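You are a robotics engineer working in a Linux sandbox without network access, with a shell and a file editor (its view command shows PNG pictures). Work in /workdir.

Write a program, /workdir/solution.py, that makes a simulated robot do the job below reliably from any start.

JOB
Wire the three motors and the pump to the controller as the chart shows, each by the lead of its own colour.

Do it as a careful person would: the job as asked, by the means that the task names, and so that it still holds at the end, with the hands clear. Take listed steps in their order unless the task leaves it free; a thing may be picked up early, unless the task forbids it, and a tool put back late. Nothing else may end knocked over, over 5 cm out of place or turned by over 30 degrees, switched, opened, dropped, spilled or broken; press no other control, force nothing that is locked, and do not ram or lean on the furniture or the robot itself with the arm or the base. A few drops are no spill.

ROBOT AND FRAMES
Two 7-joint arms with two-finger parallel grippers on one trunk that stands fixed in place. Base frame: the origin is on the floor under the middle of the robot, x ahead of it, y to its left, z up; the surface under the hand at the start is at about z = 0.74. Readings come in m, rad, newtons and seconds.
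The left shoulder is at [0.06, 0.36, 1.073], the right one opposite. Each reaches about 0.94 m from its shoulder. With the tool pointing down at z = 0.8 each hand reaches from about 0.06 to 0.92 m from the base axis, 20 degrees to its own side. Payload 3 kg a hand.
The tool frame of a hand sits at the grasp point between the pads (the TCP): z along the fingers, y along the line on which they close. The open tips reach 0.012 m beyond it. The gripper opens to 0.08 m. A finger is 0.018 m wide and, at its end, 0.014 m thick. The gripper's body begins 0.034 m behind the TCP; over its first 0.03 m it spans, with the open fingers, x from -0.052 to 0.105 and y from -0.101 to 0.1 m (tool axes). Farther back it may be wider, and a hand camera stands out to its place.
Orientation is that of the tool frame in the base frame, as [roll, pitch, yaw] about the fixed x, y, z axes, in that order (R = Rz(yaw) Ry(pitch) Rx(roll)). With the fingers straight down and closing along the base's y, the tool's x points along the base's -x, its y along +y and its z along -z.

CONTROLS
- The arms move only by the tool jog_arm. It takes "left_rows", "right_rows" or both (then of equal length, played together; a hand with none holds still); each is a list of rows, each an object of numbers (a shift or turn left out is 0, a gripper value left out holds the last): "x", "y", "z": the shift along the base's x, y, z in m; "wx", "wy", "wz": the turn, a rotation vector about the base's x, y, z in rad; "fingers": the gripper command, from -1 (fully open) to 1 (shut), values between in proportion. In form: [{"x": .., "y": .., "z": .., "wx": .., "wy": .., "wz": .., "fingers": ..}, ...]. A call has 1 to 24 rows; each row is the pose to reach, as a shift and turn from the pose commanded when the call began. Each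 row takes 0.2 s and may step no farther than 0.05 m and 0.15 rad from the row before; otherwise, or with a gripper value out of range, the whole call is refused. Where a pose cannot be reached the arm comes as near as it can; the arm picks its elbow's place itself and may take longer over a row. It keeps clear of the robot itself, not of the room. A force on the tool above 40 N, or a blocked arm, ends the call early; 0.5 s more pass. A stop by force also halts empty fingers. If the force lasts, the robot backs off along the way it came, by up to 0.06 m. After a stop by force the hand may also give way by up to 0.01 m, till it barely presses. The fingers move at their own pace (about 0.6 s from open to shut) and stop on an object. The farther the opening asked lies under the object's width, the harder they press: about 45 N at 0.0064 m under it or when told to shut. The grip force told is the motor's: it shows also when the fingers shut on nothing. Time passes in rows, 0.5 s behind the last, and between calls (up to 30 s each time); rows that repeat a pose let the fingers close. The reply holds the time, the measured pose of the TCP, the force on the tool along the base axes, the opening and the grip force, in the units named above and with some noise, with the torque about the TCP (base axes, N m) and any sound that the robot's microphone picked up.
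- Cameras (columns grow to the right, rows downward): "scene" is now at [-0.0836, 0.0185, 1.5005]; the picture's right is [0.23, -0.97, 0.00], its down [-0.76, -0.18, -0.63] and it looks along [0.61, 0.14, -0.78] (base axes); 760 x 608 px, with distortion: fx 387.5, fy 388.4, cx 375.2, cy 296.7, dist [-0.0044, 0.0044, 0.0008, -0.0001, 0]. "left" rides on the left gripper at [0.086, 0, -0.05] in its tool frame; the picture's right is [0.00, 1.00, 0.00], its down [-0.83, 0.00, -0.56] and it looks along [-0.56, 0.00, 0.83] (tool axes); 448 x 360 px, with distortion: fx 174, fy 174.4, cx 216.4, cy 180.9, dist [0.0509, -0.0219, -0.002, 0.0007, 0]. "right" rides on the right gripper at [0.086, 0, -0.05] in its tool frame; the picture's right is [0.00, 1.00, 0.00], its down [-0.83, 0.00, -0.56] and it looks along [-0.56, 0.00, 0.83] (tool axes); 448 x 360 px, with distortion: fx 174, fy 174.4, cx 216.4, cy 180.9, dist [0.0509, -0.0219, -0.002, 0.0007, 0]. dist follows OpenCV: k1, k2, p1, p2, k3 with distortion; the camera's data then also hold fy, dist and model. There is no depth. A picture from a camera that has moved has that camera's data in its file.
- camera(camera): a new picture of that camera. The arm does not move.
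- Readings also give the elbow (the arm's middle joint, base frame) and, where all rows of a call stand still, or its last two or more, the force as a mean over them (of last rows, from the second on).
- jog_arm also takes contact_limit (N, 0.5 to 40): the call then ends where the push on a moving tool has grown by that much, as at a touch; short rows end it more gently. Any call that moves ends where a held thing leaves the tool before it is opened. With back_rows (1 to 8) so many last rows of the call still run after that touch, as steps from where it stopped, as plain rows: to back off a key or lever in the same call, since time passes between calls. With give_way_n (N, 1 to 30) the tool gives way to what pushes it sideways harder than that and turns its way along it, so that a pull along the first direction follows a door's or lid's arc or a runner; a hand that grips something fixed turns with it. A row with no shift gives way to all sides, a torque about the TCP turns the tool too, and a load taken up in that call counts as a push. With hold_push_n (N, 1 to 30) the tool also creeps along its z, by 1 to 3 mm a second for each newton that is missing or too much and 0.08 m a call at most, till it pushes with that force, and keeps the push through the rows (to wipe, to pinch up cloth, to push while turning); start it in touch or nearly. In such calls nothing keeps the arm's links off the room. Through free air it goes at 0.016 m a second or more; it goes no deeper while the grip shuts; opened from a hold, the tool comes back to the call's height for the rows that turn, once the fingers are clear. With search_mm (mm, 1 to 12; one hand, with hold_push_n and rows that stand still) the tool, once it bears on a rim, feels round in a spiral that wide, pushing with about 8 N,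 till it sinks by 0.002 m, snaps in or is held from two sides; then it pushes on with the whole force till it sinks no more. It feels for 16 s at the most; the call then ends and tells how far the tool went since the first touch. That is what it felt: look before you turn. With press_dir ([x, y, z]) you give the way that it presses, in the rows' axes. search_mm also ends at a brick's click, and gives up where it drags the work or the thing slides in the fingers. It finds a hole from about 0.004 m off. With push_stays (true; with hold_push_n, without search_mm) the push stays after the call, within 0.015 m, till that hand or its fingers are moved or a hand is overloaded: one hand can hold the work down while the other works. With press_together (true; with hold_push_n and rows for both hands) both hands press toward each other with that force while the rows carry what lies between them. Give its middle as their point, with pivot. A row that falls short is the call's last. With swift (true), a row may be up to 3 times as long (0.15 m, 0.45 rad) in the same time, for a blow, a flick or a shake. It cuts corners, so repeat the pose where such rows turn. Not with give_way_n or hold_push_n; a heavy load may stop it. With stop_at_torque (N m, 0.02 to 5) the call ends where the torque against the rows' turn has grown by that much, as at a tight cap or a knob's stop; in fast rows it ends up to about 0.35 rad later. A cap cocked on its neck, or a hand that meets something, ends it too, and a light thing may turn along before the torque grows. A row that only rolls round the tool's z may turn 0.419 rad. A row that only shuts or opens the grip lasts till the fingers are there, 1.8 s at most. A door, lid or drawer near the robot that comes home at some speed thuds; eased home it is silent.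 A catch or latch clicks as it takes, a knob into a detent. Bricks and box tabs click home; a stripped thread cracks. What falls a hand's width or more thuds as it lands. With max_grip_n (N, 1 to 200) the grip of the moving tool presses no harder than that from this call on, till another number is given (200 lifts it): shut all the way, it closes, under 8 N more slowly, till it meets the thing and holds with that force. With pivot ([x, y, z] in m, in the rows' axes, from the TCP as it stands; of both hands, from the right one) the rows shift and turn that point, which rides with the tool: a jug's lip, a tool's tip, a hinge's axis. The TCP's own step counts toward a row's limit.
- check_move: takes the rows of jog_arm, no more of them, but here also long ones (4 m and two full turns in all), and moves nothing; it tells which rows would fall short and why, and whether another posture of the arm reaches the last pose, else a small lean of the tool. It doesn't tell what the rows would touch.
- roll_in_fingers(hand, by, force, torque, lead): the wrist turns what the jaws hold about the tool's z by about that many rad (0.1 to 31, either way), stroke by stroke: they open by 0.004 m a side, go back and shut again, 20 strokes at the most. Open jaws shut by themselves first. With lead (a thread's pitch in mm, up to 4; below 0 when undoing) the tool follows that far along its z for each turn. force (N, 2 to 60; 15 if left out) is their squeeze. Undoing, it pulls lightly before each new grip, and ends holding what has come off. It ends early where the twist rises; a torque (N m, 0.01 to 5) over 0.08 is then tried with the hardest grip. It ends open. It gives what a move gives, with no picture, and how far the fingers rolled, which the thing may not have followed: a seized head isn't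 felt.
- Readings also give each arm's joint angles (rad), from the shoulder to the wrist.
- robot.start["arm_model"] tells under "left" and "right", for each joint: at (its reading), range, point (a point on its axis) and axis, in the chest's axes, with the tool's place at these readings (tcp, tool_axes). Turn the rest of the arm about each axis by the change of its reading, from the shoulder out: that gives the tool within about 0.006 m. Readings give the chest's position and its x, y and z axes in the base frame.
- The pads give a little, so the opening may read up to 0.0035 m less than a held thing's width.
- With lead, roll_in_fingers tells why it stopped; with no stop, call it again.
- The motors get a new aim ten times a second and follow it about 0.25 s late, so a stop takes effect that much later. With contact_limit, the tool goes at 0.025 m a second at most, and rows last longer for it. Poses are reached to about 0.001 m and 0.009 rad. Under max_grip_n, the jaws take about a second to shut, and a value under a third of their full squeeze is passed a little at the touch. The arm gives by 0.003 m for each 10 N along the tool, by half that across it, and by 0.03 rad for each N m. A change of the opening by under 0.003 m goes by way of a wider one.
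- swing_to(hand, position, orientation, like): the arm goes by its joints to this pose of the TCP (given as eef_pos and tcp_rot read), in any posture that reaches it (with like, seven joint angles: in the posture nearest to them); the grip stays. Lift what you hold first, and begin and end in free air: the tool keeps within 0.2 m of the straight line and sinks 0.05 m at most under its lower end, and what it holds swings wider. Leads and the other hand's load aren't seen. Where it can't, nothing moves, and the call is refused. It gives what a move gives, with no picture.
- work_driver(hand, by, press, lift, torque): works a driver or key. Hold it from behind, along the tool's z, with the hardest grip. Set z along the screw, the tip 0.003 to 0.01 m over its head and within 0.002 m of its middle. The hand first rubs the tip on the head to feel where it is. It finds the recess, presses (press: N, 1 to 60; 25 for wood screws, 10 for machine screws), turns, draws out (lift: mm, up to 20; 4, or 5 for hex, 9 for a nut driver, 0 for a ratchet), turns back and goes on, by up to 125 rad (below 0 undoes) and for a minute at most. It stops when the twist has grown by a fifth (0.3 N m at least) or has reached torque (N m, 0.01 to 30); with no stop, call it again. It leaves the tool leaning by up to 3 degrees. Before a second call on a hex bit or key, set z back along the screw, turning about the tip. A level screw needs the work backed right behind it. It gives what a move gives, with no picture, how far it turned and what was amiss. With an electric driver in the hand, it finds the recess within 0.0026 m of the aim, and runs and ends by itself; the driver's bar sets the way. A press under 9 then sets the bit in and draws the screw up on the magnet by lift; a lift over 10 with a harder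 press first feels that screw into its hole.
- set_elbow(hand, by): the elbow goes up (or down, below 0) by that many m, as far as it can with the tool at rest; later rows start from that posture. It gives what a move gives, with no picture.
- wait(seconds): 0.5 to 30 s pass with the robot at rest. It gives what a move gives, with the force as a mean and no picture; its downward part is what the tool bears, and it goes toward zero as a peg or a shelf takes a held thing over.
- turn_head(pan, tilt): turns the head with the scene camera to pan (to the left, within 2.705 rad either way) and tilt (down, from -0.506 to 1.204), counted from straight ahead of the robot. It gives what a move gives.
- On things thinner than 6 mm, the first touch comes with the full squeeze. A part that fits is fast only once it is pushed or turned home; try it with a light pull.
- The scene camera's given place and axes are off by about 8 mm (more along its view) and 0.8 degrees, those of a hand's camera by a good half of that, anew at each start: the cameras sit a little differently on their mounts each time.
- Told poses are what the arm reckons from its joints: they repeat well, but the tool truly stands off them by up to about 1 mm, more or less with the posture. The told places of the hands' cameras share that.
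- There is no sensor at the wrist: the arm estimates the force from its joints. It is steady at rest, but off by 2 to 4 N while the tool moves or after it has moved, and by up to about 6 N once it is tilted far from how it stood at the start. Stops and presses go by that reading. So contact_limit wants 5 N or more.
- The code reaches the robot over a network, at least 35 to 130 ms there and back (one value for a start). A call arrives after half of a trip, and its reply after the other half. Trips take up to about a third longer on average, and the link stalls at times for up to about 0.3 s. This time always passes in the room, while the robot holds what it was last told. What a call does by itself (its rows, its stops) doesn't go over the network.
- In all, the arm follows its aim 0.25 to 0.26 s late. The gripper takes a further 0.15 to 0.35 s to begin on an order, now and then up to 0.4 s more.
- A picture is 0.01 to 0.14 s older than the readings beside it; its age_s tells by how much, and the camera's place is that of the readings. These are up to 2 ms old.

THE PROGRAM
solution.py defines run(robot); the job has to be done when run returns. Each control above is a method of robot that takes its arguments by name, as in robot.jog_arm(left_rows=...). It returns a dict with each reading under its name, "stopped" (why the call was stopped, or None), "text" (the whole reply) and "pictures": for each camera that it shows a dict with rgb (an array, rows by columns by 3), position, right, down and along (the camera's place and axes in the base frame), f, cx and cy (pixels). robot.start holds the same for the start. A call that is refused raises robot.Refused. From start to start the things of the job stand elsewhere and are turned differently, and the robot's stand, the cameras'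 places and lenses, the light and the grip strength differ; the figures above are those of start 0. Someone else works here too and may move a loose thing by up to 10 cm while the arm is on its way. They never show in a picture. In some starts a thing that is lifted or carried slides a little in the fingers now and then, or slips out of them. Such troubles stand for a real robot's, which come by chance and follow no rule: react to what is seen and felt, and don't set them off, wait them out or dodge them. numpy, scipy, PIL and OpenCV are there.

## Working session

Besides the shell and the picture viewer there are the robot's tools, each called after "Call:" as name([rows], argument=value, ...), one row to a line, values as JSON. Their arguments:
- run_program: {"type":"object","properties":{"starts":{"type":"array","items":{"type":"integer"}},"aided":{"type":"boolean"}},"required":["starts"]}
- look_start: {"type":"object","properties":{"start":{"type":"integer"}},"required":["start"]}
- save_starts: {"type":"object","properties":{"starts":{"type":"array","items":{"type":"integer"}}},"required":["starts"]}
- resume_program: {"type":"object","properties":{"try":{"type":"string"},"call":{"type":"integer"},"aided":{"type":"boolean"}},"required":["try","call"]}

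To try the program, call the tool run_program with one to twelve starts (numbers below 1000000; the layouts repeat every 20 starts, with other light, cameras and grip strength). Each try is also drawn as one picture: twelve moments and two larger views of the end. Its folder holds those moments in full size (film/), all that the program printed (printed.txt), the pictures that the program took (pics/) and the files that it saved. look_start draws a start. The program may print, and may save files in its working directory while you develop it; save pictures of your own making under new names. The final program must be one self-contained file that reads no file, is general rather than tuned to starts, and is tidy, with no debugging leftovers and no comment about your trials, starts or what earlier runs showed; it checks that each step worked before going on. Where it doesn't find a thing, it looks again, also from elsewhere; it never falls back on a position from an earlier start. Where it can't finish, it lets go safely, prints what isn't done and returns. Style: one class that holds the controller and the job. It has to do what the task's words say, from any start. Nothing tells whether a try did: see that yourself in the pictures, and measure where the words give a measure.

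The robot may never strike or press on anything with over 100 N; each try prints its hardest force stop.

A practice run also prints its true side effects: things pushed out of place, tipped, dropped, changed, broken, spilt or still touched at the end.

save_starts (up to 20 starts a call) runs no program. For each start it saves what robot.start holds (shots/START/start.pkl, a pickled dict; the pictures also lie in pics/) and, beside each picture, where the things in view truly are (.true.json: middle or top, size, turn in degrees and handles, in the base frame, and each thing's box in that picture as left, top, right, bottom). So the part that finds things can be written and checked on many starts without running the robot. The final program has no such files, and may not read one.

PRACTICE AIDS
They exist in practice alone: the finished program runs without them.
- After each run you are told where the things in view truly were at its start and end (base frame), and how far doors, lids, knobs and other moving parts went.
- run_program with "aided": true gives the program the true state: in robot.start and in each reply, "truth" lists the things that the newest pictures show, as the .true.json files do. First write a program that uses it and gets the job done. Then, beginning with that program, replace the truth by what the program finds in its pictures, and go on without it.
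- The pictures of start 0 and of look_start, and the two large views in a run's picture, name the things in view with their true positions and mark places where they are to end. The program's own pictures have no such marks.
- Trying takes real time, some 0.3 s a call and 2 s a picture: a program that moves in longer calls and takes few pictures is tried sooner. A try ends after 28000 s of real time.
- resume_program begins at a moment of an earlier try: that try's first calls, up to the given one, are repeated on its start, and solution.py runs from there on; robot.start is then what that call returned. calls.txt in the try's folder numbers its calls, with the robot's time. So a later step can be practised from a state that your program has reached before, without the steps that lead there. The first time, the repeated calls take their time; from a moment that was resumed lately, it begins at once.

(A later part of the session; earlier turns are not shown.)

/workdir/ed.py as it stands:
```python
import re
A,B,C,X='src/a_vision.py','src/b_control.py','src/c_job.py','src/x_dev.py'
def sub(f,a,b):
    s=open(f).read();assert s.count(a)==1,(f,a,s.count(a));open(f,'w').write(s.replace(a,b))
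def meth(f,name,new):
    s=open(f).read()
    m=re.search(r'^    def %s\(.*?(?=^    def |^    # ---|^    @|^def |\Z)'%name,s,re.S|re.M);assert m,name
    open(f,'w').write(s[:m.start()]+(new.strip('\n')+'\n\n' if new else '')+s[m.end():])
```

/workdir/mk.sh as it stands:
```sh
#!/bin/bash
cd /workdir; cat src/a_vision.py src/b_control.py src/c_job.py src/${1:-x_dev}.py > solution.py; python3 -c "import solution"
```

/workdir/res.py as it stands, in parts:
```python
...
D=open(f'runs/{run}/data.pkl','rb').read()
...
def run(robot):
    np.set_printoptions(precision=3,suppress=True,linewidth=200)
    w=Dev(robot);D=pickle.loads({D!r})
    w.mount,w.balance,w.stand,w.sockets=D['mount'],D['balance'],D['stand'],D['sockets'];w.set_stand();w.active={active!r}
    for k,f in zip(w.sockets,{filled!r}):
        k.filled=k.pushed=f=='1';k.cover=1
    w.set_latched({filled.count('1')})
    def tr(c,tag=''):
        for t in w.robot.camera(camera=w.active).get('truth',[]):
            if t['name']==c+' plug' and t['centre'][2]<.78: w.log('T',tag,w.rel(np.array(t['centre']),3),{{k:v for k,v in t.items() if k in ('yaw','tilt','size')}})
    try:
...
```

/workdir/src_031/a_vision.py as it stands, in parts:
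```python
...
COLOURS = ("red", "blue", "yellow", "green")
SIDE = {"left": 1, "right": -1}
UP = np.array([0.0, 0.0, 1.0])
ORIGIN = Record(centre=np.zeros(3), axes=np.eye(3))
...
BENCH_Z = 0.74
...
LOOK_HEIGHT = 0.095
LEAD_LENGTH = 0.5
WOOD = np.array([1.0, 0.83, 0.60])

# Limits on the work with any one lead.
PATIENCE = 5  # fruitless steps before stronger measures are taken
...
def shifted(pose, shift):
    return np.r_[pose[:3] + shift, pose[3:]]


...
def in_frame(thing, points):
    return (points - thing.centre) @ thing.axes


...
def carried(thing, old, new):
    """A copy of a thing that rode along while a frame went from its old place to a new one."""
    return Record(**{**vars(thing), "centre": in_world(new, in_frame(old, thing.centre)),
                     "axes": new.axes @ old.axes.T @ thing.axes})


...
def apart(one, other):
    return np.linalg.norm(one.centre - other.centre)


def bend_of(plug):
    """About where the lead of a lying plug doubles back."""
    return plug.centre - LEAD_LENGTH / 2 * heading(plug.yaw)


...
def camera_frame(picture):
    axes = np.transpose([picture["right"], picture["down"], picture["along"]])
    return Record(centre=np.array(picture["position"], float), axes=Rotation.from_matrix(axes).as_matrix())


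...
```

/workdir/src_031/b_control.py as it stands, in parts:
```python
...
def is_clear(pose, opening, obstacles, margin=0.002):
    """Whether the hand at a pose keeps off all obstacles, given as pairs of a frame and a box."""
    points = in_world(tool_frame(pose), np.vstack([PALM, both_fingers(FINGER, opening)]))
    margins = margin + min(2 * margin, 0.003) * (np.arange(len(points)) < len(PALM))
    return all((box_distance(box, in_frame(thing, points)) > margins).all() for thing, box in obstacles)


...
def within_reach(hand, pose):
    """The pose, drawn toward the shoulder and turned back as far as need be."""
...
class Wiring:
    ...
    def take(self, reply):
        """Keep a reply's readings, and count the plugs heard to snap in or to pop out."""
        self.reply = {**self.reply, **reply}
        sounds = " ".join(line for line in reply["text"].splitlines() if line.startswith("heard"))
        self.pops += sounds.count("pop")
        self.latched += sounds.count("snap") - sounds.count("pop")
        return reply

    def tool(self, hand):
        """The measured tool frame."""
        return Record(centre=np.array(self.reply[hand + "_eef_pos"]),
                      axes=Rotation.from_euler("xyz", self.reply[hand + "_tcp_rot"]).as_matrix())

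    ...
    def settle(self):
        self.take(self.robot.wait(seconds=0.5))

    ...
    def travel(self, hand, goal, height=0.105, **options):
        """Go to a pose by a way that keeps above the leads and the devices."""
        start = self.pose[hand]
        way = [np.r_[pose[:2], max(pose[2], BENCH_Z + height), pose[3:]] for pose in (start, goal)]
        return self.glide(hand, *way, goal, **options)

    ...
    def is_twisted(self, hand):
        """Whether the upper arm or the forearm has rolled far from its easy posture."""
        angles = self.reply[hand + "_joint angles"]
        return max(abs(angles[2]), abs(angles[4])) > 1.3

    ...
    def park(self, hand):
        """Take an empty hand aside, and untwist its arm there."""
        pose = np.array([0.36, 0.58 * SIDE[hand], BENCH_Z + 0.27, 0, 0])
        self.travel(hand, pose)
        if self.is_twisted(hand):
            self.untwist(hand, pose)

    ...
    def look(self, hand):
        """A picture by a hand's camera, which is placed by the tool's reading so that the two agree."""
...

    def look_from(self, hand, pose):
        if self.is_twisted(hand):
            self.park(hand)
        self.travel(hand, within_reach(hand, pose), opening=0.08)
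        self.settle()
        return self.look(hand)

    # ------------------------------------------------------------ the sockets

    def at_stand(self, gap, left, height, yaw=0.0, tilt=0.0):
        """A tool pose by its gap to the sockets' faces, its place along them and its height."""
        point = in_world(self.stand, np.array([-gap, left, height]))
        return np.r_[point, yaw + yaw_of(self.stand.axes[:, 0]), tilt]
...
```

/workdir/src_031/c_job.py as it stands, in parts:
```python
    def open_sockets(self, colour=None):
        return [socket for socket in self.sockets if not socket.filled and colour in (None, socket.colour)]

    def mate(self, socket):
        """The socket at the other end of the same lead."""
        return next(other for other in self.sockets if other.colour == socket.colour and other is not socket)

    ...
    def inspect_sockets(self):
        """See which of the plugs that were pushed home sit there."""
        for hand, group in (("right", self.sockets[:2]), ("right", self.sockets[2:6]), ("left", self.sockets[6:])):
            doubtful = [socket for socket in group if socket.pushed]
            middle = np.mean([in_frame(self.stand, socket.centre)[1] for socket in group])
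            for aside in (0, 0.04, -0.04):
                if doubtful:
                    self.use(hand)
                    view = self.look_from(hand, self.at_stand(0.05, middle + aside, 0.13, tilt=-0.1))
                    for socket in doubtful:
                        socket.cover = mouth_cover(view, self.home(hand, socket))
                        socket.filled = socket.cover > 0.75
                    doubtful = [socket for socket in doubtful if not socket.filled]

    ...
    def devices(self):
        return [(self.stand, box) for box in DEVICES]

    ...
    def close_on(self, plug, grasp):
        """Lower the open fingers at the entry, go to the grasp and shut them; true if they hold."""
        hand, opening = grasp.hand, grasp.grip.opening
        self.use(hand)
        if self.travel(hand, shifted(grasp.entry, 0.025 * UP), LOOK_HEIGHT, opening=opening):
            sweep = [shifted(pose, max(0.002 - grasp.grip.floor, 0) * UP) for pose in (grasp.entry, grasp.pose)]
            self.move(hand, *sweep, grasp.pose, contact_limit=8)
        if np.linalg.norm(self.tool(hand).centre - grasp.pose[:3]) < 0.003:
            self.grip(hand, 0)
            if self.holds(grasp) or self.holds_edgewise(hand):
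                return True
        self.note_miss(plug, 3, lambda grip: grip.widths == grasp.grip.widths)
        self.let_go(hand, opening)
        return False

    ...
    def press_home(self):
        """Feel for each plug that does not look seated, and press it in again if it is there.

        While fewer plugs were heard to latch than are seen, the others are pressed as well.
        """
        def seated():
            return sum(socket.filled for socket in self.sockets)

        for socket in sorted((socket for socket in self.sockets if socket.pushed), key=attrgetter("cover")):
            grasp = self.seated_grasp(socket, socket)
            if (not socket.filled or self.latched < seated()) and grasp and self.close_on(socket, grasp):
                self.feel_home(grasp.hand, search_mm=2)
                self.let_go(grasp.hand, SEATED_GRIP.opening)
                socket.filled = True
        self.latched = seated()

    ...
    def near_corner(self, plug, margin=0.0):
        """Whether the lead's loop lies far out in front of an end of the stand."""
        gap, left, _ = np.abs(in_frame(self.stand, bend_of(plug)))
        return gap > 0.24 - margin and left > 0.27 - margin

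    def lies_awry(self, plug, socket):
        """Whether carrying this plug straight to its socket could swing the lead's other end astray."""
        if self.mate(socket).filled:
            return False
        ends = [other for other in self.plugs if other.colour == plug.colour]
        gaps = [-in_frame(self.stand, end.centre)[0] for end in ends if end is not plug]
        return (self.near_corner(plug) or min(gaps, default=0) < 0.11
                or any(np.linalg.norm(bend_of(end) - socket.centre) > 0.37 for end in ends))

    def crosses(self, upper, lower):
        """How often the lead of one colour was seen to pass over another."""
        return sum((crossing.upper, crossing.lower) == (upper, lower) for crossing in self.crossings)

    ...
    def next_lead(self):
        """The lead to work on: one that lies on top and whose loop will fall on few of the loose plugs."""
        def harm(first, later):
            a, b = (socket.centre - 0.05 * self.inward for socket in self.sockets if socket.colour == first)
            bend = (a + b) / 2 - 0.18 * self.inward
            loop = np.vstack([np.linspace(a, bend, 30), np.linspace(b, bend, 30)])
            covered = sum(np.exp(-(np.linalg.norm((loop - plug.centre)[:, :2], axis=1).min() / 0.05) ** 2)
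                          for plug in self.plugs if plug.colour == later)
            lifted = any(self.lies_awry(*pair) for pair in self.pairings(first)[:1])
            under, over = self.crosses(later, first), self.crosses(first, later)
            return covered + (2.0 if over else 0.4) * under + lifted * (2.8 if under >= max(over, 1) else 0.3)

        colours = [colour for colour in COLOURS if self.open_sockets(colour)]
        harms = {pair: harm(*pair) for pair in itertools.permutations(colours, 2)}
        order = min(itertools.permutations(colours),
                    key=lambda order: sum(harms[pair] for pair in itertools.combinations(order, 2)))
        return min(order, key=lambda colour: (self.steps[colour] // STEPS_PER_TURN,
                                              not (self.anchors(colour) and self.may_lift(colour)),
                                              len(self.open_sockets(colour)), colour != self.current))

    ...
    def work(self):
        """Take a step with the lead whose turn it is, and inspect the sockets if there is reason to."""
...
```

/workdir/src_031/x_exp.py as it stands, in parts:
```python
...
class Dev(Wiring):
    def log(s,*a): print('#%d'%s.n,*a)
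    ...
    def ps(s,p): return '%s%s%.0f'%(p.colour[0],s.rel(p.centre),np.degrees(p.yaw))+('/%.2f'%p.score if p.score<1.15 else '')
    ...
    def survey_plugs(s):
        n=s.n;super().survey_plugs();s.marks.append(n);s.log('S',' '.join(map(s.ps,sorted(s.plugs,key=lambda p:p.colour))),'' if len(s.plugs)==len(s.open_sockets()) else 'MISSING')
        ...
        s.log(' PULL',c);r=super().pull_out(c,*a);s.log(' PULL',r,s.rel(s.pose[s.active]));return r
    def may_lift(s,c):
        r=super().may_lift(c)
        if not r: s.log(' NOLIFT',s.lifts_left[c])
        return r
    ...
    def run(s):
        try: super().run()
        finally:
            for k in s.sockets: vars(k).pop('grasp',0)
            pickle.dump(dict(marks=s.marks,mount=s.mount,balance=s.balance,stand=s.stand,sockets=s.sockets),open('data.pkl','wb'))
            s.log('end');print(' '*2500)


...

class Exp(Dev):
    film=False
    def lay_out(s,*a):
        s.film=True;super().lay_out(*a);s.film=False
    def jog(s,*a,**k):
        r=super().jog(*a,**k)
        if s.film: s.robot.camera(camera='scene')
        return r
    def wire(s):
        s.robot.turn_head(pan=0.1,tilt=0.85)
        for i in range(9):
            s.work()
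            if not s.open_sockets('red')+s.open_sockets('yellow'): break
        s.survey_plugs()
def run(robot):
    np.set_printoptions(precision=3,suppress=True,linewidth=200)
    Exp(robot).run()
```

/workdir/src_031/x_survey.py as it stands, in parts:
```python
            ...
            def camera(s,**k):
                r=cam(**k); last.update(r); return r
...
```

View /workdir/v/z.png

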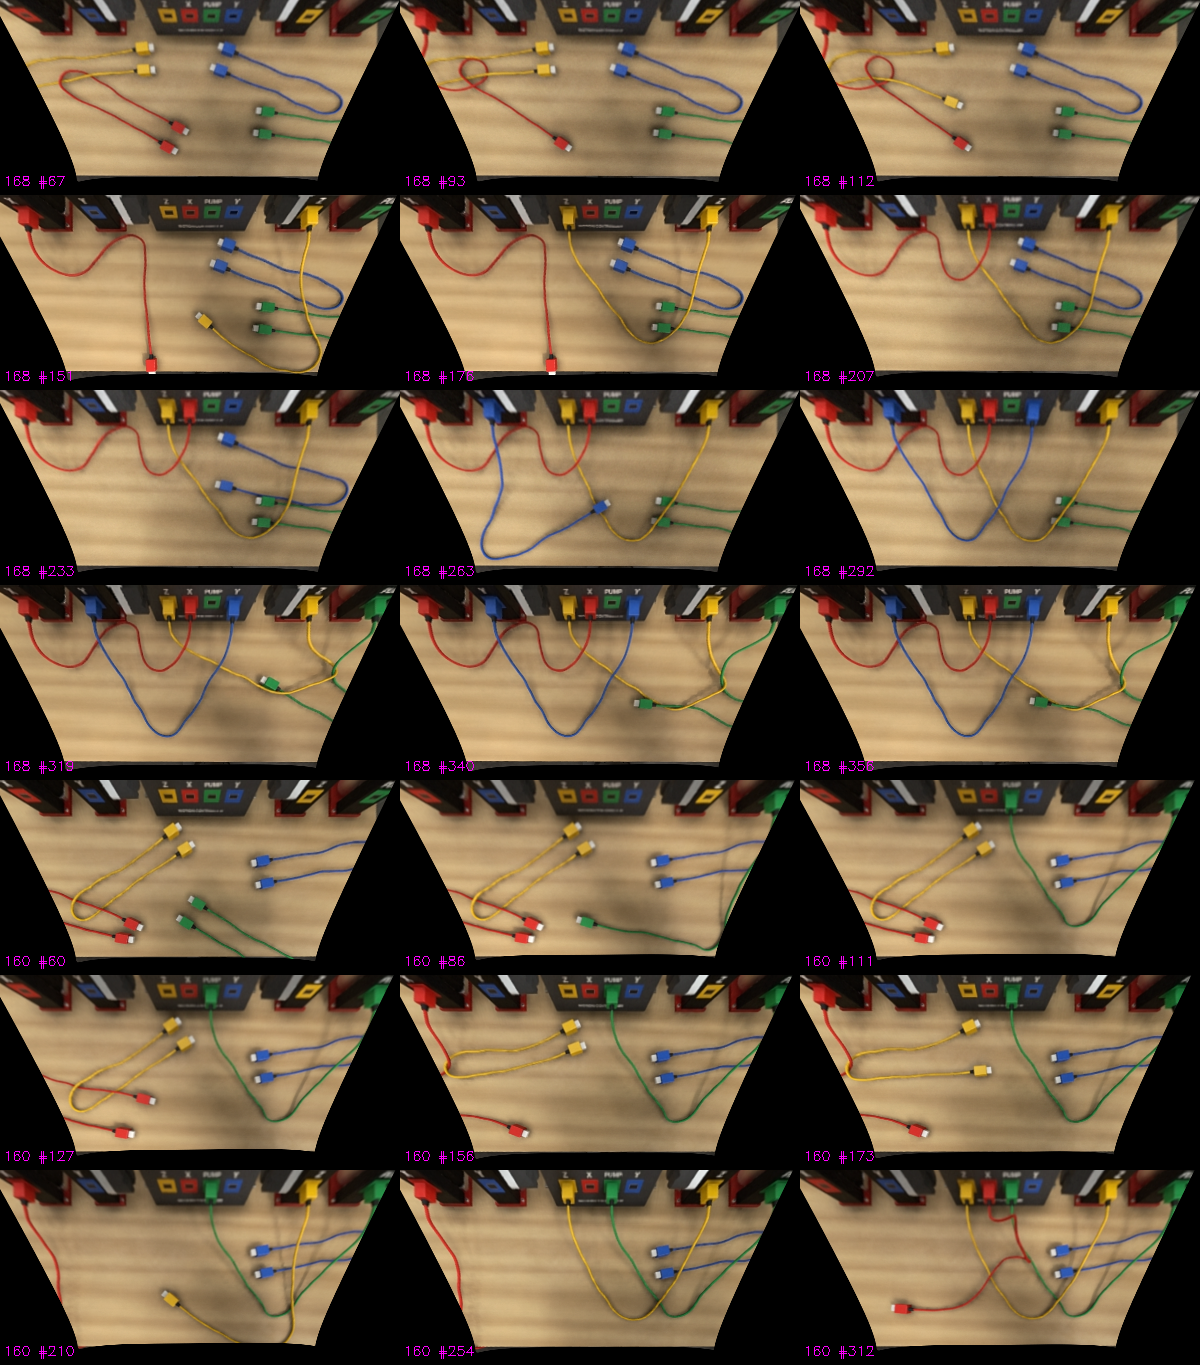

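```bash
cd /workdir && cat > e.py <<'E'
from ed import *
meth(C,'may_lift','''
    def are_woven(self, one, other):
        return self.crosses(one, other) and self.crosses(other, one)

    def wired_leads(self):
        return [colour for colour in COLOURS if not self.open_sockets(colour)]

    def may_lift(self, colour):
        """Whether a lead can be lifted whole: one that is woven through a wired lead would knot."""
        return self.lifts_left[colour] > 0 and not any(self.are_woven(colour, other) for other in self.wired_leads())
''')
meth(C,'lies_awry','''
    def lies_awry(self, plug, socket):
        """Whether carrying this plug straight to its socket could swing the lead astray or hook it round another."""
        if self.mate(socket).filled:
            return False
        ends = [other for other in self.plugs if other.colour == plug.colour]
        gaps = [-in_frame(self.stand, end.centre)[0] for end in ends if end is not plug]
        doubles_back = in_frame(plug, socket.centre)[0] < 0
        return (self.near_corner(plug) or min(gaps, default=0) < 0.11
                or any(np.linalg.norm(bend_of(end) - socket.centre) > 0.37 for end in ends)
                or (doubles_back and any(self.crosses(other, plug.colour) for other in self.wired_leads())))
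''')
sub(C,'''        colours = [colour for colour in COLOURS if self.open_sockets(colour)]
        harms = {pair: harm(*pair) for pair in itertools.permutations(colours, 2)}
        order = min(itertools.permutations(colours),
                    key=lambda order: sum(harms[pair] for pair in itertools.combinations(order, 2)))
''','''        def total_harm(order):
            return sum(harms[first, later] + 2 * (j - i) * bool(self.are_woven(first, later))
                       for (i, first), (j, later) in itertools.combinations(enumerate(order), 2))

        colours = [colour for colour in COLOURS if self.open_sockets(colour)]
        harms = {pair: harm(*pair) for pair in itertools.permutations(colours, 2)}
        order = min(itertools.permutations(colours), key=total_harm)
''')
sub(C,"if (not socket.filled or self.latched < seated()) and grasp","if (socket.cover < COVER_HOME or self.latched < seated()) and grasp")
sub(C,"socket.filled = socket.cover > 0.75","socket.filled = socket.cover > COVER_AJAR")
sub(A,"WOOD = np.array([1.0, 0.83, 0.60])\n","WOOD = np.array([1.0, 0.83, 0.60])\nCOVER_AJAR, COVER_HOME = 0.75, 1.1  # see mouth_cover\n")
for f in (X,'src/x_exp.py'): sub(f,"mount=s.mount,","mount=s.mount,camera=s.camera,")
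sub('res.py',"w=Dev(robot);D=pickle.loads({D!r})","""D=pickle.loads({D!r});robot.start['pictures']=dict.fromkeys(SIDE,dict(right=[1,0,0],down=[0,1,0],along=[0,0,1],position=[0,0,0]));w=Dev(robot);w.settle()
    for h in SIDE: w.camera[h]=D['camera'][h] if 'camera' in D else carried(camera_frame(w.take(w.robot.camera(camera=h))['pictures'][h]),w.tool(h),ORIGIN)""")
s=open(X).read()+'''
class Exp(Dev):
    pick=None
    def anchors(s,c): return []
    def free_len(s,p):
        ends=[q for q in s.plugs if q.colour==p.colour];out=[.5]
        for c in s.crossings:
            if c.lower==p.colour:
                q=min(ends,key=lambda q:abs(in_frame(q,c.centre)[1]));out.append(apart(q,c) if q is p else .5-apart(q,c))
        return min(out)
    def next_lead(s):
        s.pick=None
        if len(s.open_sockets())==8:
            P=[p for p in s.plugs if p.colour in('red','yellow')];s.log(' free',[(s.ps(p),round(s.free_len(p),2)) for p in P])
            s.pick=max([p for p in P if s.current in(None,p.colour)],key=s.free_len);return s.pick.colour
        return s.current
    def pairings(s,c):
        if s.pick and c==s.pick.colour: return [(s.pick,super().pairings(c)[0][1])]
        return super().pairings(c)
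    def lies_awry(s,p,k): return not s.mate(k).filled
    def wire(s):
        for i in range(5):
            s.work()
            if len(s.open_sockets())<8: break
        s.survey_plugs()
def run(robot):
    np.set_printoptions(precision=3,suppress=True,linewidth=200)
    Exp(robot).run()
'''
open('src/x_ex2.py','w').write(s)
E
python3 e.py && ./mk.sh x_ex2
```

```text
(no output)
```

Call:
run_program(starts=[160,168,170,100,108,110], aided=true)

```text
start 160: the program ran to its end; ended at 212 s after 128 calls; force stops 0; side effects: none; picture: runs/033_start160/film.png
truly, at the start (base frame, m): red lead middle [0.493, 0.387, 0.743]; red plug middle [0.436, 0.263, 0.747], turned 170.0 degrees; red plug middle [0.464, 0.244, 0.748], turned 154.0 degrees; blue lead middle [0.591, -0.154, 0.742]; blue plug middle [0.543, -0.019, 0.747], turned 11.0 degrees; blue plug middle [0.587, -0.011, 0.747], turned 11.0 degrees; yellow lead middle [0.548, 0.271, 0.743]; yellow plug middle [0.61, 0.141, 0.747], turned -148.0 degrees; yellow plug middle [0.645, 0.168, 0.747], turned -145.0 degrees; green lead middle [0.41, 0.005, 0.741]; green plug middle [0.465, 0.137, 0.747], turned -32.0 degrees; green plug middle [0.503, 0.114, 0.747], turned -32.0 degrees
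truly, at the end (base frame, m): red lead middle [0.596, 0.283, 0.748]; red plug middle [0.668, 0.4, 0.785], turned -90.0 degrees; red plug middle [0.462, 0.22, 0.749], turned 59.0 degrees; blue lead middle [0.591, -0.154, 0.742]; blue plug middle [0.543, -0.019, 0.747], turned 11.0 degrees; blue plug middle [0.587, -0.011, 0.747], turned 11.0 degrees; yellow lead middle [0.519, 0.224, 0.742]; yellow plug middle [0.631, 0.13, 0.747], turned -123.0 degrees; yellow plug middle [0.645, 0.167, 0.747], turned -127.0 degrees; green lead middle [0.41, 0.005, 0.741]; green plug middle [0.465, 0.137, 0.747], turned -32.0 degrees; green plug middle [0.503, 0.114, 0.747], turned -32.0 degrees

start 168: the program ran to its end; ended at 244 s after 148 calls; force stops 2, the hardest at 40 N; side effects: none; picture: runs/033_start168/film.png
truly, at the start (base frame, m): red lead middle [0.493, 0.288, 0.743]; red plug middle [0.406, 0.175, 0.747], turned 151.0 degrees; red plug middle [0.445, 0.153, 0.747], turned 151.0 degrees; blue lead middle [0.528, -0.069, 0.742]; blue plug middle [0.557, 0.071, 0.747], turned -20.0 degrees; blue plug middle [0.598, 0.055, 0.747], turned -21.0 degrees; yellow lead middle [0.562, 0.362, 0.743]; yellow plug middle [0.557, 0.22, 0.747], turned -177.0 degrees; yellow plug middle [0.6, 0.223, 0.747], turned -173.0 degrees; green lead middle [0.436, -0.159, 0.742]; green plug middle [0.432, -0.016, 0.747], turned -7.0 degrees; green plug middle [0.476, -0.021, 0.747], turned -7.0 degrees
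truly, at the end (base frame, m): red lead middle [0.543, 0.199, 0.742]; red plug middle [0.405, 0.172, 0.747], turned 132.0 degrees; red plug middle [0.428, 0.111, 0.747], turned 102.0 degrees; blue lead middle [0.528, -0.069, 0.742]; blue plug middle [0.557, 0.071, 0.747], turned -20.0 degrees; blue plug middle [0.598, 0.055, 0.747], turned -21.0 degrees; yellow lead middle [0.456, -0.027, 0.757]; yellow plug middle [0.618, -0.07, 0.785], turned -90.0 degrees; yellow plug middle [0.503, 0.132, 0.755], turned -4.0 degrees; green lead middle [0.436, -0.159, 0.742]; green plug middle [0.432, -0.016, 0.747], turned -7.0 degrees; green plug middle [0.476, -0.021, 0.747], turned -7.0 degrees

start 170: the program ran to its end; ended at 188 s after 107 calls; force stops 0; side effects: none; picture: runs/033_start170/film.png
truly, at the start (base frame, m): red lead middle [0.64, 0.197, 0.743]; red plug middle [0.555, 0.077, 0.747], turned 151.0 degrees; red plug middle [0.597, 0.065, 0.747], turned 155.0 degrees; blue lead middle [0.741, -0.228, 0.742]; blue plug middle [0.684, -0.107, 0.747], turned 32.0 degrees; blue plug middle [0.721, -0.083, 0.747], turned 32.0 degrees; yellow lead middle [0.698, 0.137, 0.743]; yellow plug middle [0.662, 0.0, 0.747], turned 173.0 degrees; yellow plug middle [0.705, -0.007, 0.747], turned 173.0 degrees; green lead middle [0.601, -0.214, 0.742]; green plug middle [0.581, -0.073, 0.747], turned -1.0 degrees; green plug middle [0.625, -0.073, 0.747], turned -1.0 degrees
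truly, at the end (base frame, m): red lead middle [0.657, 0.167, 0.742]; red plug middle [0.555, 0.077, 0.747], turned 151.0 degrees; red plug middle [0.619, 0.015, 0.747], turned 159.0 degrees; blue lead middle [0.741, -0.228, 0.742]; blue plug middle [0.684, -0.107, 0.747], turned 32.0 degrees; blue plug middle [0.721, -0.083, 0.747], turned 32.0 degrees; yellow lead middle [0.631, -0.177, 0.756]; yellow plug middle [0.605, -0.028, 0.747], turned 171.0 degrees; yellow plug middle [0.768, -0.17, 0.785], turned -90.0 degrees; green lead middle [0.601, -0.214, 0.742]; green plug middle [0.581, -0.073, 0.747], turned -1.0 degrees; green plug middle [0.625, -0.073, 0.747], turned -1.0 degrees

start 100: the program ran to its end; ended at 180 s after 102 calls; force stops 0; side effects: none; picture: runs/033_start100/film.png
truly, at the start (base frame, m): red lead middle [0.493, 0.387, 0.743]; red plug middle [0.436, 0.263, 0.747], turned 170.0 degrees; red plug middle [0.464, 0.244, 0.748], turned 154.0 degrees; blue lead middle [0.591, -0.154, 0.742]; blue plug middle [0.543, -0.019, 0.747], turned 11.0 degrees; blue plug middle [0.587, -0.011, 0.747], turned 11.0 degrees; yellow lead middle [0.548, 0.271, 0.743]; yellow plug middle [0.61, 0.141, 0.747], turned -148.0 degrees; yellow plug middle [0.645, 0.168, 0.747], turned -145.0 degrees; green lead middle [0.41, 0.005, 0.741]; green plug middle [0.465, 0.137, 0.747], turned -32.0 degrees; green plug middle [0.503, 0.114, 0.747], turned -32.0 degrees
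truly, at the end (base frame, m): red lead middle [0.585, 0.361, 0.751]; red plug middle [0.668, 0.4, 0.786], turned -90.0 degrees; red plug middle [0.473, 0.218, 0.75], turned 154.0 degrees; blue lead middle [0.591, -0.154, 0.742]; blue plug middle [0.543, -0.019, 0.747], turned 11.0 degrees; blue plug middle [0.587, -0.011, 0.747], turned 11.0 degrees; yellow lead middle [0.518, 0.223, 0.742]; yellow plug middle [0.631, 0.132, 0.747], turned -122.0 degrees; yellow plug middle [0.646, 0.168, 0.747], turned -127.0 degrees; green lead middle [0.41, 0.005, 0.741]; green plug middle [0.465, 0.137, 0.747], turned -32.0 degrees; green plug middle [0.503, 0.114, 0.747], turned -32.0 degrees

start 108: the program ran to its end; ended at 252 s after 144 calls; force stops 2, the hardest at 40 N; side effects: none; picture: runs/033_start108/film.png
truly, at the start (base frame, m): red lead middle [0.493, 0.288, 0.743]; red plug middle [0.406, 0.175, 0.747], turned 151.0 degrees; red plug middle [0.445, 0.153, 0.747], turned 151.0 degrees; blue lead middle [0.528, -0.069, 0.742]; blue plug middle [0.557, 0.071, 0.747], turned -20.0 degrees; blue plug middle [0.598, 0.055, 0.747], turned -21.0 degrees; yellow lead middle [0.562, 0.362, 0.743]; yellow plug middle [0.557, 0.22, 0.747], turned -177.0 degrees; yellow plug middle [0.6, 0.223, 0.747], turned -173.0 degrees; green lead middle [0.436, -0.159, 0.742]; green plug middle [0.432, -0.016, 0.747], turned -7.0 degrees; green plug middle [0.476, -0.021, 0.747], turned -7.0 degrees
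truly, at the end (base frame, m): red lead middle [0.543, 0.244, 0.742]; red plug middle [0.425, 0.165, 0.747], turned 114.0 degrees; red plug middle [0.442, 0.15, 0.747], turned 133.0 degrees; blue lead middle [0.533, -0.071, 0.742]; blue plug middle [0.557, 0.071, 0.747], turned -21.0 degrees; blue plug middle [0.598, 0.055, 0.747], turned -21.0 degrees; yellow lead middle [0.512, -0.05, 0.762]; yellow plug middle [0.446, 0.091, 0.749], turned -180.0 degrees; yellow plug middle [0.618, -0.07, 0.785], turned -90.0 degrees; green lead middle [0.436, -0.159, 0.742]; green plug middle [0.432, -0.016, 0.747], turned -7.0 degrees; green plug middle [0.476, -0.021, 0.747], turned -7.0 degrees

start 110: the program ran to its end; ended at 193 s after 110 calls; force stops 0; side effects: none; picture: runs/033_start110/film.png
truly, at the start (base frame, m): red lead middle [0.64, 0.197, 0.743]; red plug middle [0.555, 0.077, 0.747], turned 151.0 degrees; red plug middle [0.597, 0.065, 0.747], turned 155.0 degrees; blue lead middle [0.741, -0.228, 0.742]; blue plug middle [0.684, -0.107, 0.747], turned 32.0 degrees; blue plug middle [0.721, -0.083, 0.747], turned 32.0 degrees; yellow lead middle [0.698, 0.137, 0.743]; yellow plug middle [0.662, 0.0, 0.747], turned 173.0 degrees; yellow plug middle [0.705, -0.007, 0.747], turned 173.0 degrees; green lead middle [0.601, -0.214, 0.742]; green plug middle [0.581, -0.073, 0.747], turned -1.0 degrees; green plug middle [0.625, -0.073, 0.747], turned -1.0 degrees
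truly, at the end (base frame, m): red lead middle [0.66, 0.165, 0.742]; red plug middle [0.555, 0.077, 0.747], turned 151.0 degrees; red plug middle [0.622, 0.013, 0.747], turned 158.0 degrees; blue lead middle [0.742, -0.228, 0.742]; blue plug middle [0.684, -0.107, 0.747], turned 33.0 degrees; blue plug middle [0.721, -0.083, 0.747], turned 32.0 degrees; yellow lead middle [0.663, -0.141, 0.757]; yellow plug middle [0.568, 0.004, 0.747], turned 22.0 degrees; yellow plug middle [0.768, -0.17, 0.785], turned -90.0 degrees; green lead middle [0.601, -0.214, 0.742]; green plug middle [0.581, -0.073, 0.747], turned -1.0 degrees; green plug middle [0.625, -0.073, 0.747], turned -1.0 degrees
```

```bash
cd /workdir && for d in runs/033*; do echo $d; grep -E "free|layout|~|end|UNS" $d/printed.txt | grep -v SWING| cut -c1-190 | sed 's/np.float64//g'; done; python3 ov.py $(ls runs | grep ^033)
```

```text
runs/033_start100
#53  free [('y(69,30)-56', (0.21)), ('r(215,134)-114', (0.13)), ('y(33,56)-54', (0.29)), ('r(243,152)-100', (0.37))]
#72  free [('y(69,30)-56', (0.21)), ('y(33,57)-54', (0.29)), ('r(215,134)-116', (0.13)), ('r(233,194)-92', (0.37))]
#81  layout (150,78) 
#102 end
runs/033_start108
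#53  free [('r(185,43)-118', (0.21)), ('r(224,65)-122', (0.29)), ('y(30,113)-82', (0.33)), ('y(73,110)-90', (0.17))]
#59    ~ the force on the tool passed its limit at 40 N (the readings  (4,111,97)
#66  free [('r(185,43)-120', (0.21)), ('r(224,65)-122', (0.29)), ('y(30,114)-82', (0.33)), ('y(73,110)-88', (0.17))]
#67    ~ the force on the tool passed its limit at 40 N (the readings  (6,117,97)
#77    ~ None ['SHORT row 7 (row 7: joint 6 at its end (1 is at the shoulder); short by 0.013 m and 0.035 rad)'] (126,126,67)
#78    ~ None ['SHORT row 1 (row 1: joint 6 at its end (1 is at the shoulder); short by 0.035 m and 0.087 rad)'] (128,126,66)
#85  free [('r(185,43)-120', (0.17)), ('r(223,65)-122', (0.26)), ('y(73,110)-90', (0.17)), ('y(131,121)-112', (0.33))]
#106  free [('r(185,43)-120', (0.2)), ('r(224,64)-122', (0.3)), ('y(228,142)-130', 0.5), ('y(73,110)-90', 0.5)]
#120  layout (170,-26) 
#144 end
runs/033_start110
#64  free [('r(181,55)-116', (0.21)), ('r(223,68)-122', (0.29)), ('y(116,-10)-98', (0.21)), ('y(74,-16)-94', (0.29))]
#78  free [('r(182,53)-120', (0.2)), ('y(187,-4)-122', 0.5), ('r(224,68)-122', (0.3)), ('y(117,-10)-96', 0.5)]
#89  layout (190,-6) 
#110 end
runs/033_start160
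#62  free [('r(217,135)-114', (0.13)), ('r(245,153)-100', (0.37)), ('y(70,31)-56', (0.21)), ('y(35,57)-52', (0.29))]
#71    ~ touch  (242,159,25)
#78  free [('y(70,31)-56', (0.21)), ('r(217,135)-116', (0.13)), ('r(246,153)-100', (0.37)), ('y(35,57)-52', (0.29))]
#93  free [('y(70,31)-56', (0.21)), ('y(35,58)-52', (0.29)), ('r(217,134)-116', (0.13)), ('r(234,195)-88', (0.37))]
#102  layout (150,78) 
#128 end
runs/033_start168
#52  free [('r(184,43)-120', (0.21)), ('r(223,64)-122', (0.29)), ('y(29,113)-82', (0.33)), ('y(72,110)-88', (0.17))]
#58    ~ the force on the tool passed its limit at 40 N (the readings  (2,112,97)
#65  free [('r(184,43)-120', (0.21)), ('r(222,64)-122', (0.29)), ('y(72,110)-88', (0.17)), ('y(29,113)-82', (0.33))]
#71    ~ the force on the tool passed its limit at 40 N (the readings  (2,112,97)
#78  free [('r(184,43)-118', (0.21)), ('r(223,64)-120', (0.29)), ('y(29,113)-82', (0.33)), ('y(72,110)-88', (0.17))]
#89  free [('r(184,43)-118', (0.18)), ('r(223,64)-122', (0.2)), ('y(55,79)-88', 0.5), ('y(15,81)-52', 0.5)]
#107  free [('r(185,42)-118', (0.35)), ('r(223,65)-114', (0.15)), ('y(229,137)-134', (0.31)), ('y(26,100)-60', (0.19))]
#120  layout (170,-26) 
#148 end
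runs/033_start170
#54  free [('r(182,55)-118', (0.22)), ('r(225,68)-122', (0.28)), ('y(74,-17)-94', (0.29)), ('y(117,-10)-96', (0.21))]
#68  free [('r(183,54)-118', (0.21)), ('r(225,68)-122', (0.29)), ('y(188,-4)-122', 0.5), ('y(117,-10)-96', 0.5)]
#82  layout (190,-6) 
#107 end
24
```

View /workdir/v/z.png

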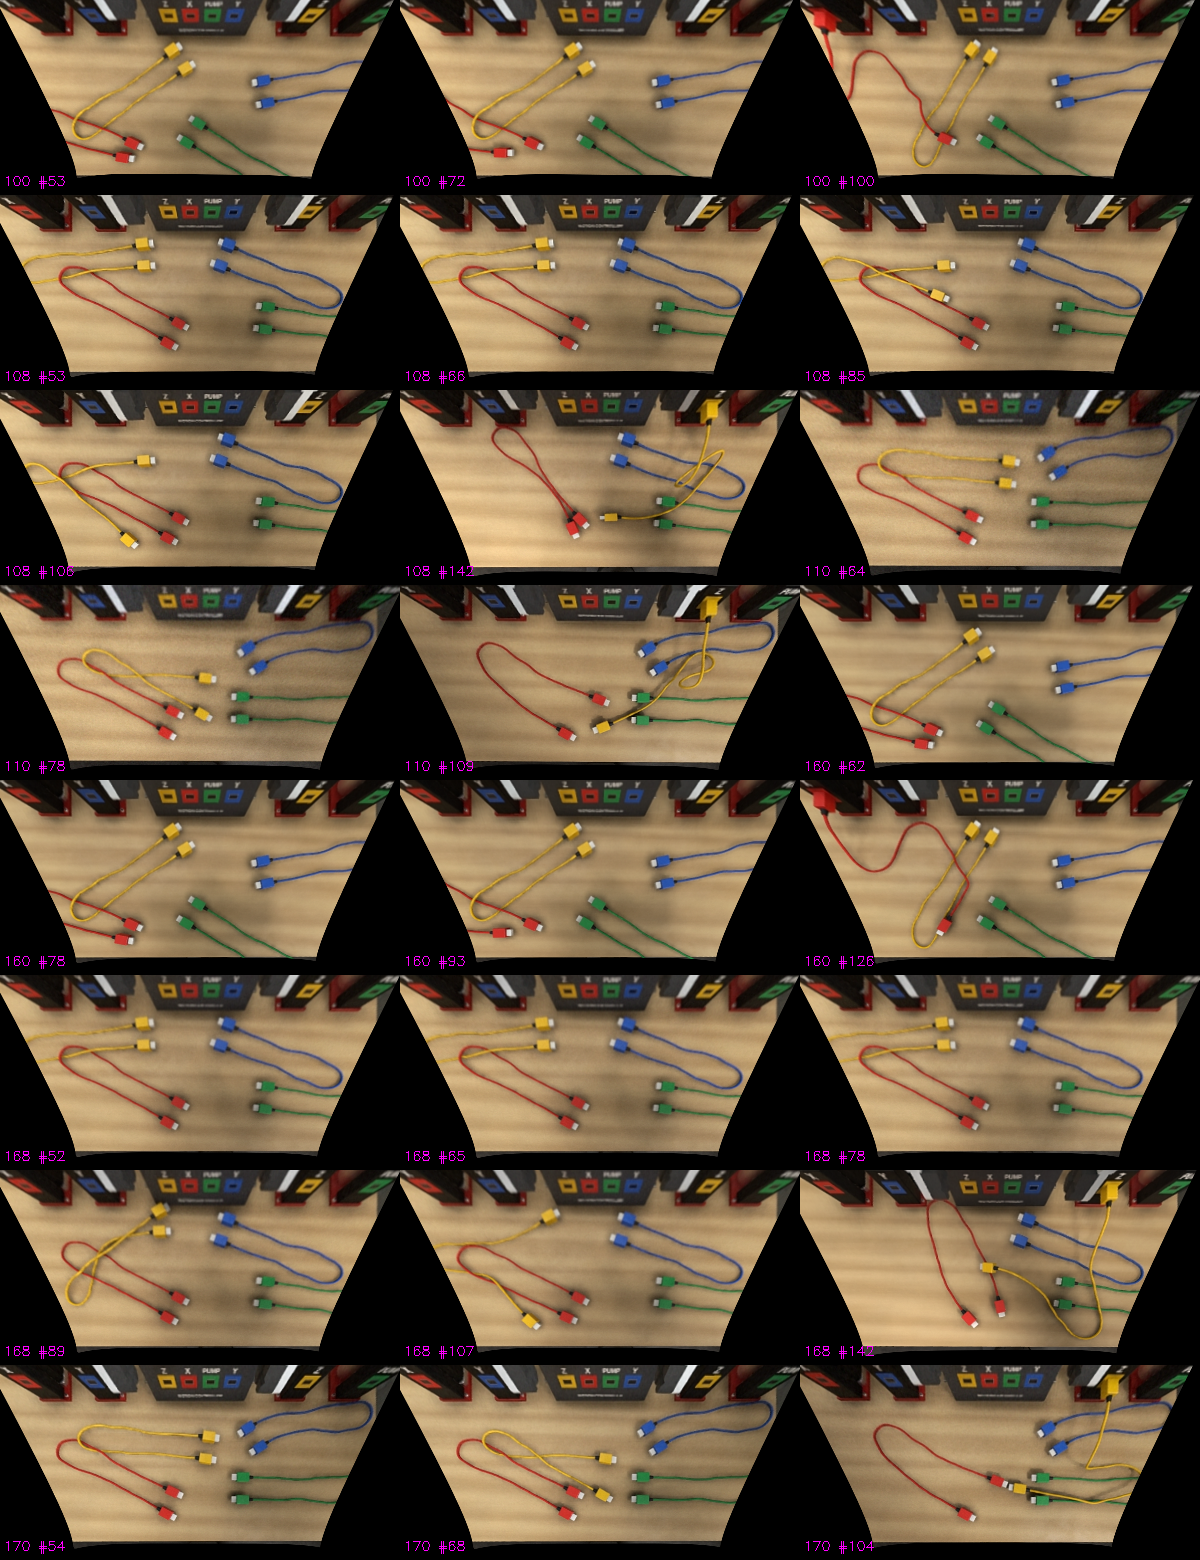

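```bash
cd /workdir && cat > e.py <<'E'
from ed import *
meth(B,'look_from','''
    def look_from(self, hand, pose):
        """A picture from about a pose: from nearer if it is out of reach, from higher if a device is in the way."""
        if self.is_twisted(hand):
            self.park(hand)
        pose = within_reach(hand, pose)
        while self.stand and pose[2] < BENCH_Z + 0.12 and not is_clear(pose, 0.08, self.devices(), 0.008):
            pose = shifted(pose, 0.005 * UP)
        self.travel(hand, pose, opening=0.08)
        self.settle()
        return self.look(hand)
''')
sub(C,"shifted(grasp.entry, 0.025 * UP), LOOK_HEIGHT, opening=opening)","shifted(grasp.entry, 0.025 * UP), opening=opening)")
f='src/x_ex2.py'
sub(f,"if s.current in(None,p.colour)]","if s.current in(None,p.colour) and in_frame(s.stand,p.centre)[0]<-.1]")
sub(f,"return [(s.pick,super().pairings(c)[0][1])]","return [q for q in super().pairings(c) if q[0] is s.pick]")
E
python3 e.py && ./mk.sh x_ex2
```

```text
(no output)
```

Call:
run_program(starts=[160,168,170,100,108,110], aided=true)

```text
start 160: the program ran to its end; ended at 187 s after 116 calls; force stops 0; side effects: none; picture: runs/034_start160/film.png
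truly, at the start (base frame, m): red lead middle [0.493, 0.387, 0.743]; red plug middle [0.436, 0.263, 0.747], turned 170.0 degrees; red plug middle [0.464, 0.244, 0.748], turned 154.0 degrees; blue lead middle [0.591, -0.154, 0.742]; blue plug middle [0.543, -0.019, 0.747], turned 11.0 degrees; blue plug middle [0.587, -0.011, 0.747], turned 11.0 degrees; yellow lead middle [0.548, 0.271, 0.743]; yellow plug middle [0.61, 0.141, 0.747], turned -148.0 degrees; yellow plug middle [0.645, 0.168, 0.747], turned -145.0 degrees; green lead middle [0.41, 0.005, 0.741]; green plug middle [0.465, 0.137, 0.747], turned -32.0 degrees; green plug middle [0.503, 0.114, 0.747], turned -32.0 degrees
truly, at the end (base frame, m): red lead middle [0.484, 0.139, 0.75]; red plug middle [0.668, 0.128, 0.785], turned -90.0 degrees; red plug middle [0.496, 0.301, 0.747], turned -37.0 degrees; blue lead middle [0.591, -0.154, 0.742]; blue plug middle [0.543, -0.019, 0.747], turned 11.0 degrees; blue plug middle [0.587, -0.011, 0.747], turned 11.0 degrees; yellow lead middle [0.521, 0.231, 0.747]; yellow plug middle [0.61, 0.15, 0.748], turned 29.0 degrees; yellow plug middle [0.653, 0.155, 0.747], turned 62.0 degrees; green lead middle [0.41, 0.005, 0.741]; green plug middle [0.465, 0.137, 0.747], turned -32.0 degrees; green plug middle [0.503, 0.114, 0.747], turned -32.0 degrees

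start 168: the program ran to its end; ended at 158 s after 96 calls; force stops 0; side effects: none; picture: runs/034_start168/film.png
truly, at the start (base frame, m): red lead middle [0.493, 0.288, 0.743]; red plug middle [0.406, 0.175, 0.747], turned 151.0 degrees; red plug middle [0.445, 0.153, 0.747], turned 151.0 degrees; blue lead middle [0.528, -0.069, 0.742]; blue plug middle [0.557, 0.071, 0.747], turned -20.0 degrees; blue plug middle [0.598, 0.055, 0.747], turned -21.0 degrees; yellow lead middle [0.562, 0.362, 0.743]; yellow plug middle [0.557, 0.22, 0.747], turned -177.0 degrees; yellow plug middle [0.6, 0.223, 0.747], turned -173.0 degrees; green lead middle [0.436, -0.159, 0.742]; green plug middle [0.432, -0.016, 0.747], turned -7.0 degrees; green plug middle [0.476, -0.021, 0.747], turned -7.0 degrees
truly, at the end (base frame, m): red lead middle [0.449, 0.191, 0.772]; red plug middle [0.618, 0.128, 0.786], turned -90.0 degrees; red plug middle [0.475, 0.332, 0.761], turned -22.0 degrees; blue lead middle [0.528, -0.069, 0.742]; blue plug middle [0.557, 0.071, 0.747], turned -20.0 degrees; blue plug middle [0.598, 0.055, 0.747], turned -21.0 degrees; yellow lead middle [0.523, 0.371, 0.752]; yellow plug middle [0.46, 0.246, 0.751], turned -178.0 degrees; yellow plug middle [0.599, 0.224, 0.747], turned -166.0 degrees; green lead middle [0.436, -0.159, 0.742]; green plug middle [0.432, -0.016, 0.747], turned -7.0 degrees; green plug middle [0.476, -0.021, 0.747], turned -7.0 degrees

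start 170: the program ran to its end; ended at 154 s after 87 calls; force stops 0; side effects: none; picture: runs/034_start170/film.png
truly, at the start (base frame, m): red lead middle [0.64, 0.197, 0.743]; red plug middle [0.555, 0.077, 0.747], turned 151.0 degrees; red plug middle [0.597, 0.065, 0.747], turned 155.0 degrees; blue lead middle [0.741, -0.228, 0.742]; blue plug middle [0.684, -0.107, 0.747], turned 32.0 degrees; blue plug middle [0.721, -0.083, 0.747], turned 32.0 degrees; yellow lead middle [0.698, 0.137, 0.743]; yellow plug middle [0.662, 0.0, 0.747], turned 173.0 degrees; yellow plug middle [0.705, -0.007, 0.747], turned 173.0 degrees; green lead middle [0.601, -0.214, 0.742]; green plug middle [0.581, -0.073, 0.747], turned -1.0 degrees; green plug middle [0.625, -0.073, 0.747], turned -1.0 degrees
truly, at the end (base frame, m): red lead middle [0.571, 0.031, 0.751]; red plug middle [0.768, 0.028, 0.785], turned -90.0 degrees; red plug middle [0.591, 0.151, 0.751], turned -49.0 degrees; blue lead middle [0.741, -0.228, 0.742]; blue plug middle [0.684, -0.107, 0.747], turned 32.0 degrees; blue plug middle [0.721, -0.083, 0.747], turned 32.0 degrees; yellow lead middle [0.598, 0.1, 0.752]; yellow plug middle [0.659, 0.024, 0.747], turned 179.0 degrees; yellow plug middle [0.701, 0.0, 0.747], turned -150.0 degrees; green lead middle [0.601, -0.214, 0.742]; green plug middle [0.581, -0.073, 0.747], turned -1.0 degrees; green plug middle [0.625, -0.073, 0.747], turned -1.0 degrees

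start 100: the program ran to its end; ended at 157 s after 104 calls; force stops 0; side effects: none; picture: runs/034_start100/film.png
truly, at the start (base frame, m): red lead middle [0.493, 0.387, 0.743]; red plug middle [0.436, 0.263, 0.747], turned 170.0 degrees; red plug middle [0.464, 0.244, 0.748], turned 154.0 degrees; blue lead middle [0.591, -0.154, 0.742]; blue plug middle [0.543, -0.019, 0.747], turned 11.0 degrees; blue plug middle [0.587, -0.011, 0.747], turned 11.0 degrees; yellow lead middle [0.548, 0.271, 0.743]; yellow plug middle [0.61, 0.141, 0.747], turned -148.0 degrees; yellow plug middle [0.645, 0.168, 0.747], turned -145.0 degrees; green lead middle [0.41, 0.005, 0.741]; green plug middle [0.465, 0.137, 0.747], turned -32.0 degrees; green plug middle [0.503, 0.114, 0.747], turned -32.0 degrees
truly, at the end (base frame, m): red lead middle [0.484, 0.12, 0.756]; red plug middle [0.668, 0.128, 0.785], turned -90.0 degrees; red plug middle [0.511, 0.246, 0.747], turned 106.0 degrees; blue lead middle [0.591, -0.154, 0.742]; blue plug middle [0.543, -0.019, 0.747], turned 11.0 degrees; blue plug middle [0.587, -0.011, 0.747], turned 11.0 degrees; yellow lead middle [0.532, 0.234, 0.747]; yellow plug middle [0.612, 0.144, 0.747], turned -160.0 degrees; yellow plug middle [0.646, 0.168, 0.747], turned -142.0 degrees; green lead middle [0.41, 0.005, 0.741]; green plug middle [0.465, 0.137, 0.747], turned -32.0 degrees; green plug middle [0.503, 0.114, 0.747], turned -32.0 degrees

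start 108: the program ran to its end; ended at 161 s after 97 calls; force stops 0; side effects: none; picture: runs/034_start108/film.png
truly, at the start (base frame, m): red lead middle [0.493, 0.288, 0.743]; red plug middle [0.406, 0.175, 0.747], turned 151.0 degrees; red plug middle [0.445, 0.153, 0.747], turned 151.0 degrees; blue lead middle [0.528, -0.069, 0.742]; blue plug middle [0.557, 0.071, 0.747], turned -20.0 degrees; blue plug middle [0.598, 0.055, 0.747], turned -21.0 degrees; yellow lead middle [0.562, 0.362, 0.743]; yellow plug middle [0.557, 0.22, 0.747], turned -177.0 degrees; yellow plug middle [0.6, 0.223, 0.747], turned -173.0 degrees; green lead middle [0.436, -0.159, 0.742]; green plug middle [0.432, -0.016, 0.747], turned -7.0 degrees; green plug middle [0.476, -0.021, 0.747], turned -7.0 degrees
truly, at the end (base frame, m): red lead middle [0.45, 0.111, 0.748]; red plug middle [0.618, 0.128, 0.785], turned -90.0 degrees; red plug middle [0.461, 0.264, 0.75], turned -23.0 degrees; blue lead middle [0.528, -0.069, 0.742]; blue plug middle [0.557, 0.071, 0.747], turned -20.0 degrees; blue plug middle [0.598, 0.055, 0.747], turned -21.0 degrees; yellow lead middle [0.519, 0.367, 0.742]; yellow plug middle [0.487, 0.236, 0.747], turned -164.0 degrees; yellow plug middle [0.599, 0.224, 0.747], turned -166.0 degrees; green lead middle [0.436, -0.159, 0.742]; green plug middle [0.432, -0.016, 0.747], turned -7.0 degrees; green plug middle [0.476, -0.021, 0.747], turned -7.0 degrees

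start 110: the program ran to its end; ended at 152 s after 81 calls; force stops 0; side effects: none; picture: runs/034_start110/film.png
truly, at the start (base frame, m): red lead middle [0.64, 0.197, 0.743]; red plug middle [0.555, 0.077, 0.747], turned 151.0 degrees; red plug middle [0.597, 0.065, 0.747], turned 155.0 degrees; blue lead middle [0.741, -0.228, 0.742]; blue plug middle [0.684, -0.107, 0.747], turned 32.0 degrees; blue plug middle [0.721, -0.083, 0.747], turned 32.0 degrees; yellow lead middle [0.698, 0.137, 0.743]; yellow plug middle [0.662, 0.0, 0.747], turned 173.0 degrees; yellow plug middle [0.705, -0.007, 0.747], turned 173.0 degrees; green lead middle [0.601, -0.214, 0.742]; green plug middle [0.581, -0.073, 0.747], turned -1.0 degrees; green plug middle [0.625, -0.073, 0.747], turned -1.0 degrees
truly, at the end (base frame, m): red lead middle [0.589, 0.094, 0.75]; red plug middle [0.768, 0.028, 0.785], turned -90.0 degrees; red plug middle [0.652, 0.148, 0.749], turned 148.0 degrees; blue lead middle [0.741, -0.228, 0.742]; blue plug middle [0.684, -0.107, 0.747], turned 32.0 degrees; blue plug middle [0.721, -0.083, 0.747], turned 32.0 degrees; yellow lead middle [0.643, 0.133, 0.748]; yellow plug middle [0.66, 0.022, 0.747], turned 158.0 degrees; yellow plug middle [0.702, 0.0, 0.747], turned -162.0 degrees; green lead middle [0.601, -0.214, 0.742]; green plug middle [0.581, -0.073, 0.747], turned -1.0 degrees; green plug middle [0.625, -0.073, 0.747], turned -1.0 degrees
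```

```bash
cd /workdir && for d in runs/034*; do echo $d; grep -E "grasp|layout|~|end|UNS" $d/printed.txt | grep -v SWING| cut -c1-190 | sed 's/np.float64//g'; done; python3 ov.py $(ls runs | grep ^034 | sed 's/$/:66:999/')
```

```text
runs/034_start100
#79  grasp r L t0 s0.30 ti0.18 op28 c2.7 (243,158) 17.3
#81  layout (150,229) 
#104 end
runs/034_start108
#73  grasp r L t0 ti0.18 c0.0 (221,68) 17.0
#75  layout (190,229) 
#97 end
runs/034_start110
#62  grasp r L t0 ti0.18 c0.0 (222,73) 17.4
#64  layout (190,230) 
#81 end
runs/034_start160
#60    ~ touch  (243,158,25)
#64  grasp r L t0 s0.30 ti0.18 op24 c2.3 (243,158) FAILED -1.0
#77  grasp r L t90 ti0.00 fl11 op38 c2.0 (243,153) 23.0
#94  grasp r L t0 ti0.18 c0.0 (233,200) 17.2
#96  layout (150,249) 
#116 end
runs/034_start168
#66  grasp r L t0 ti0.18 c0.0 (221,68) 17.5
#68  layout (190,209) 
#96 end
runs/034_start170
#68  grasp r L t0 ti0.18 c0.0 (221,72) 17.4
#70  layout (190,230) 
#87 end
10
```

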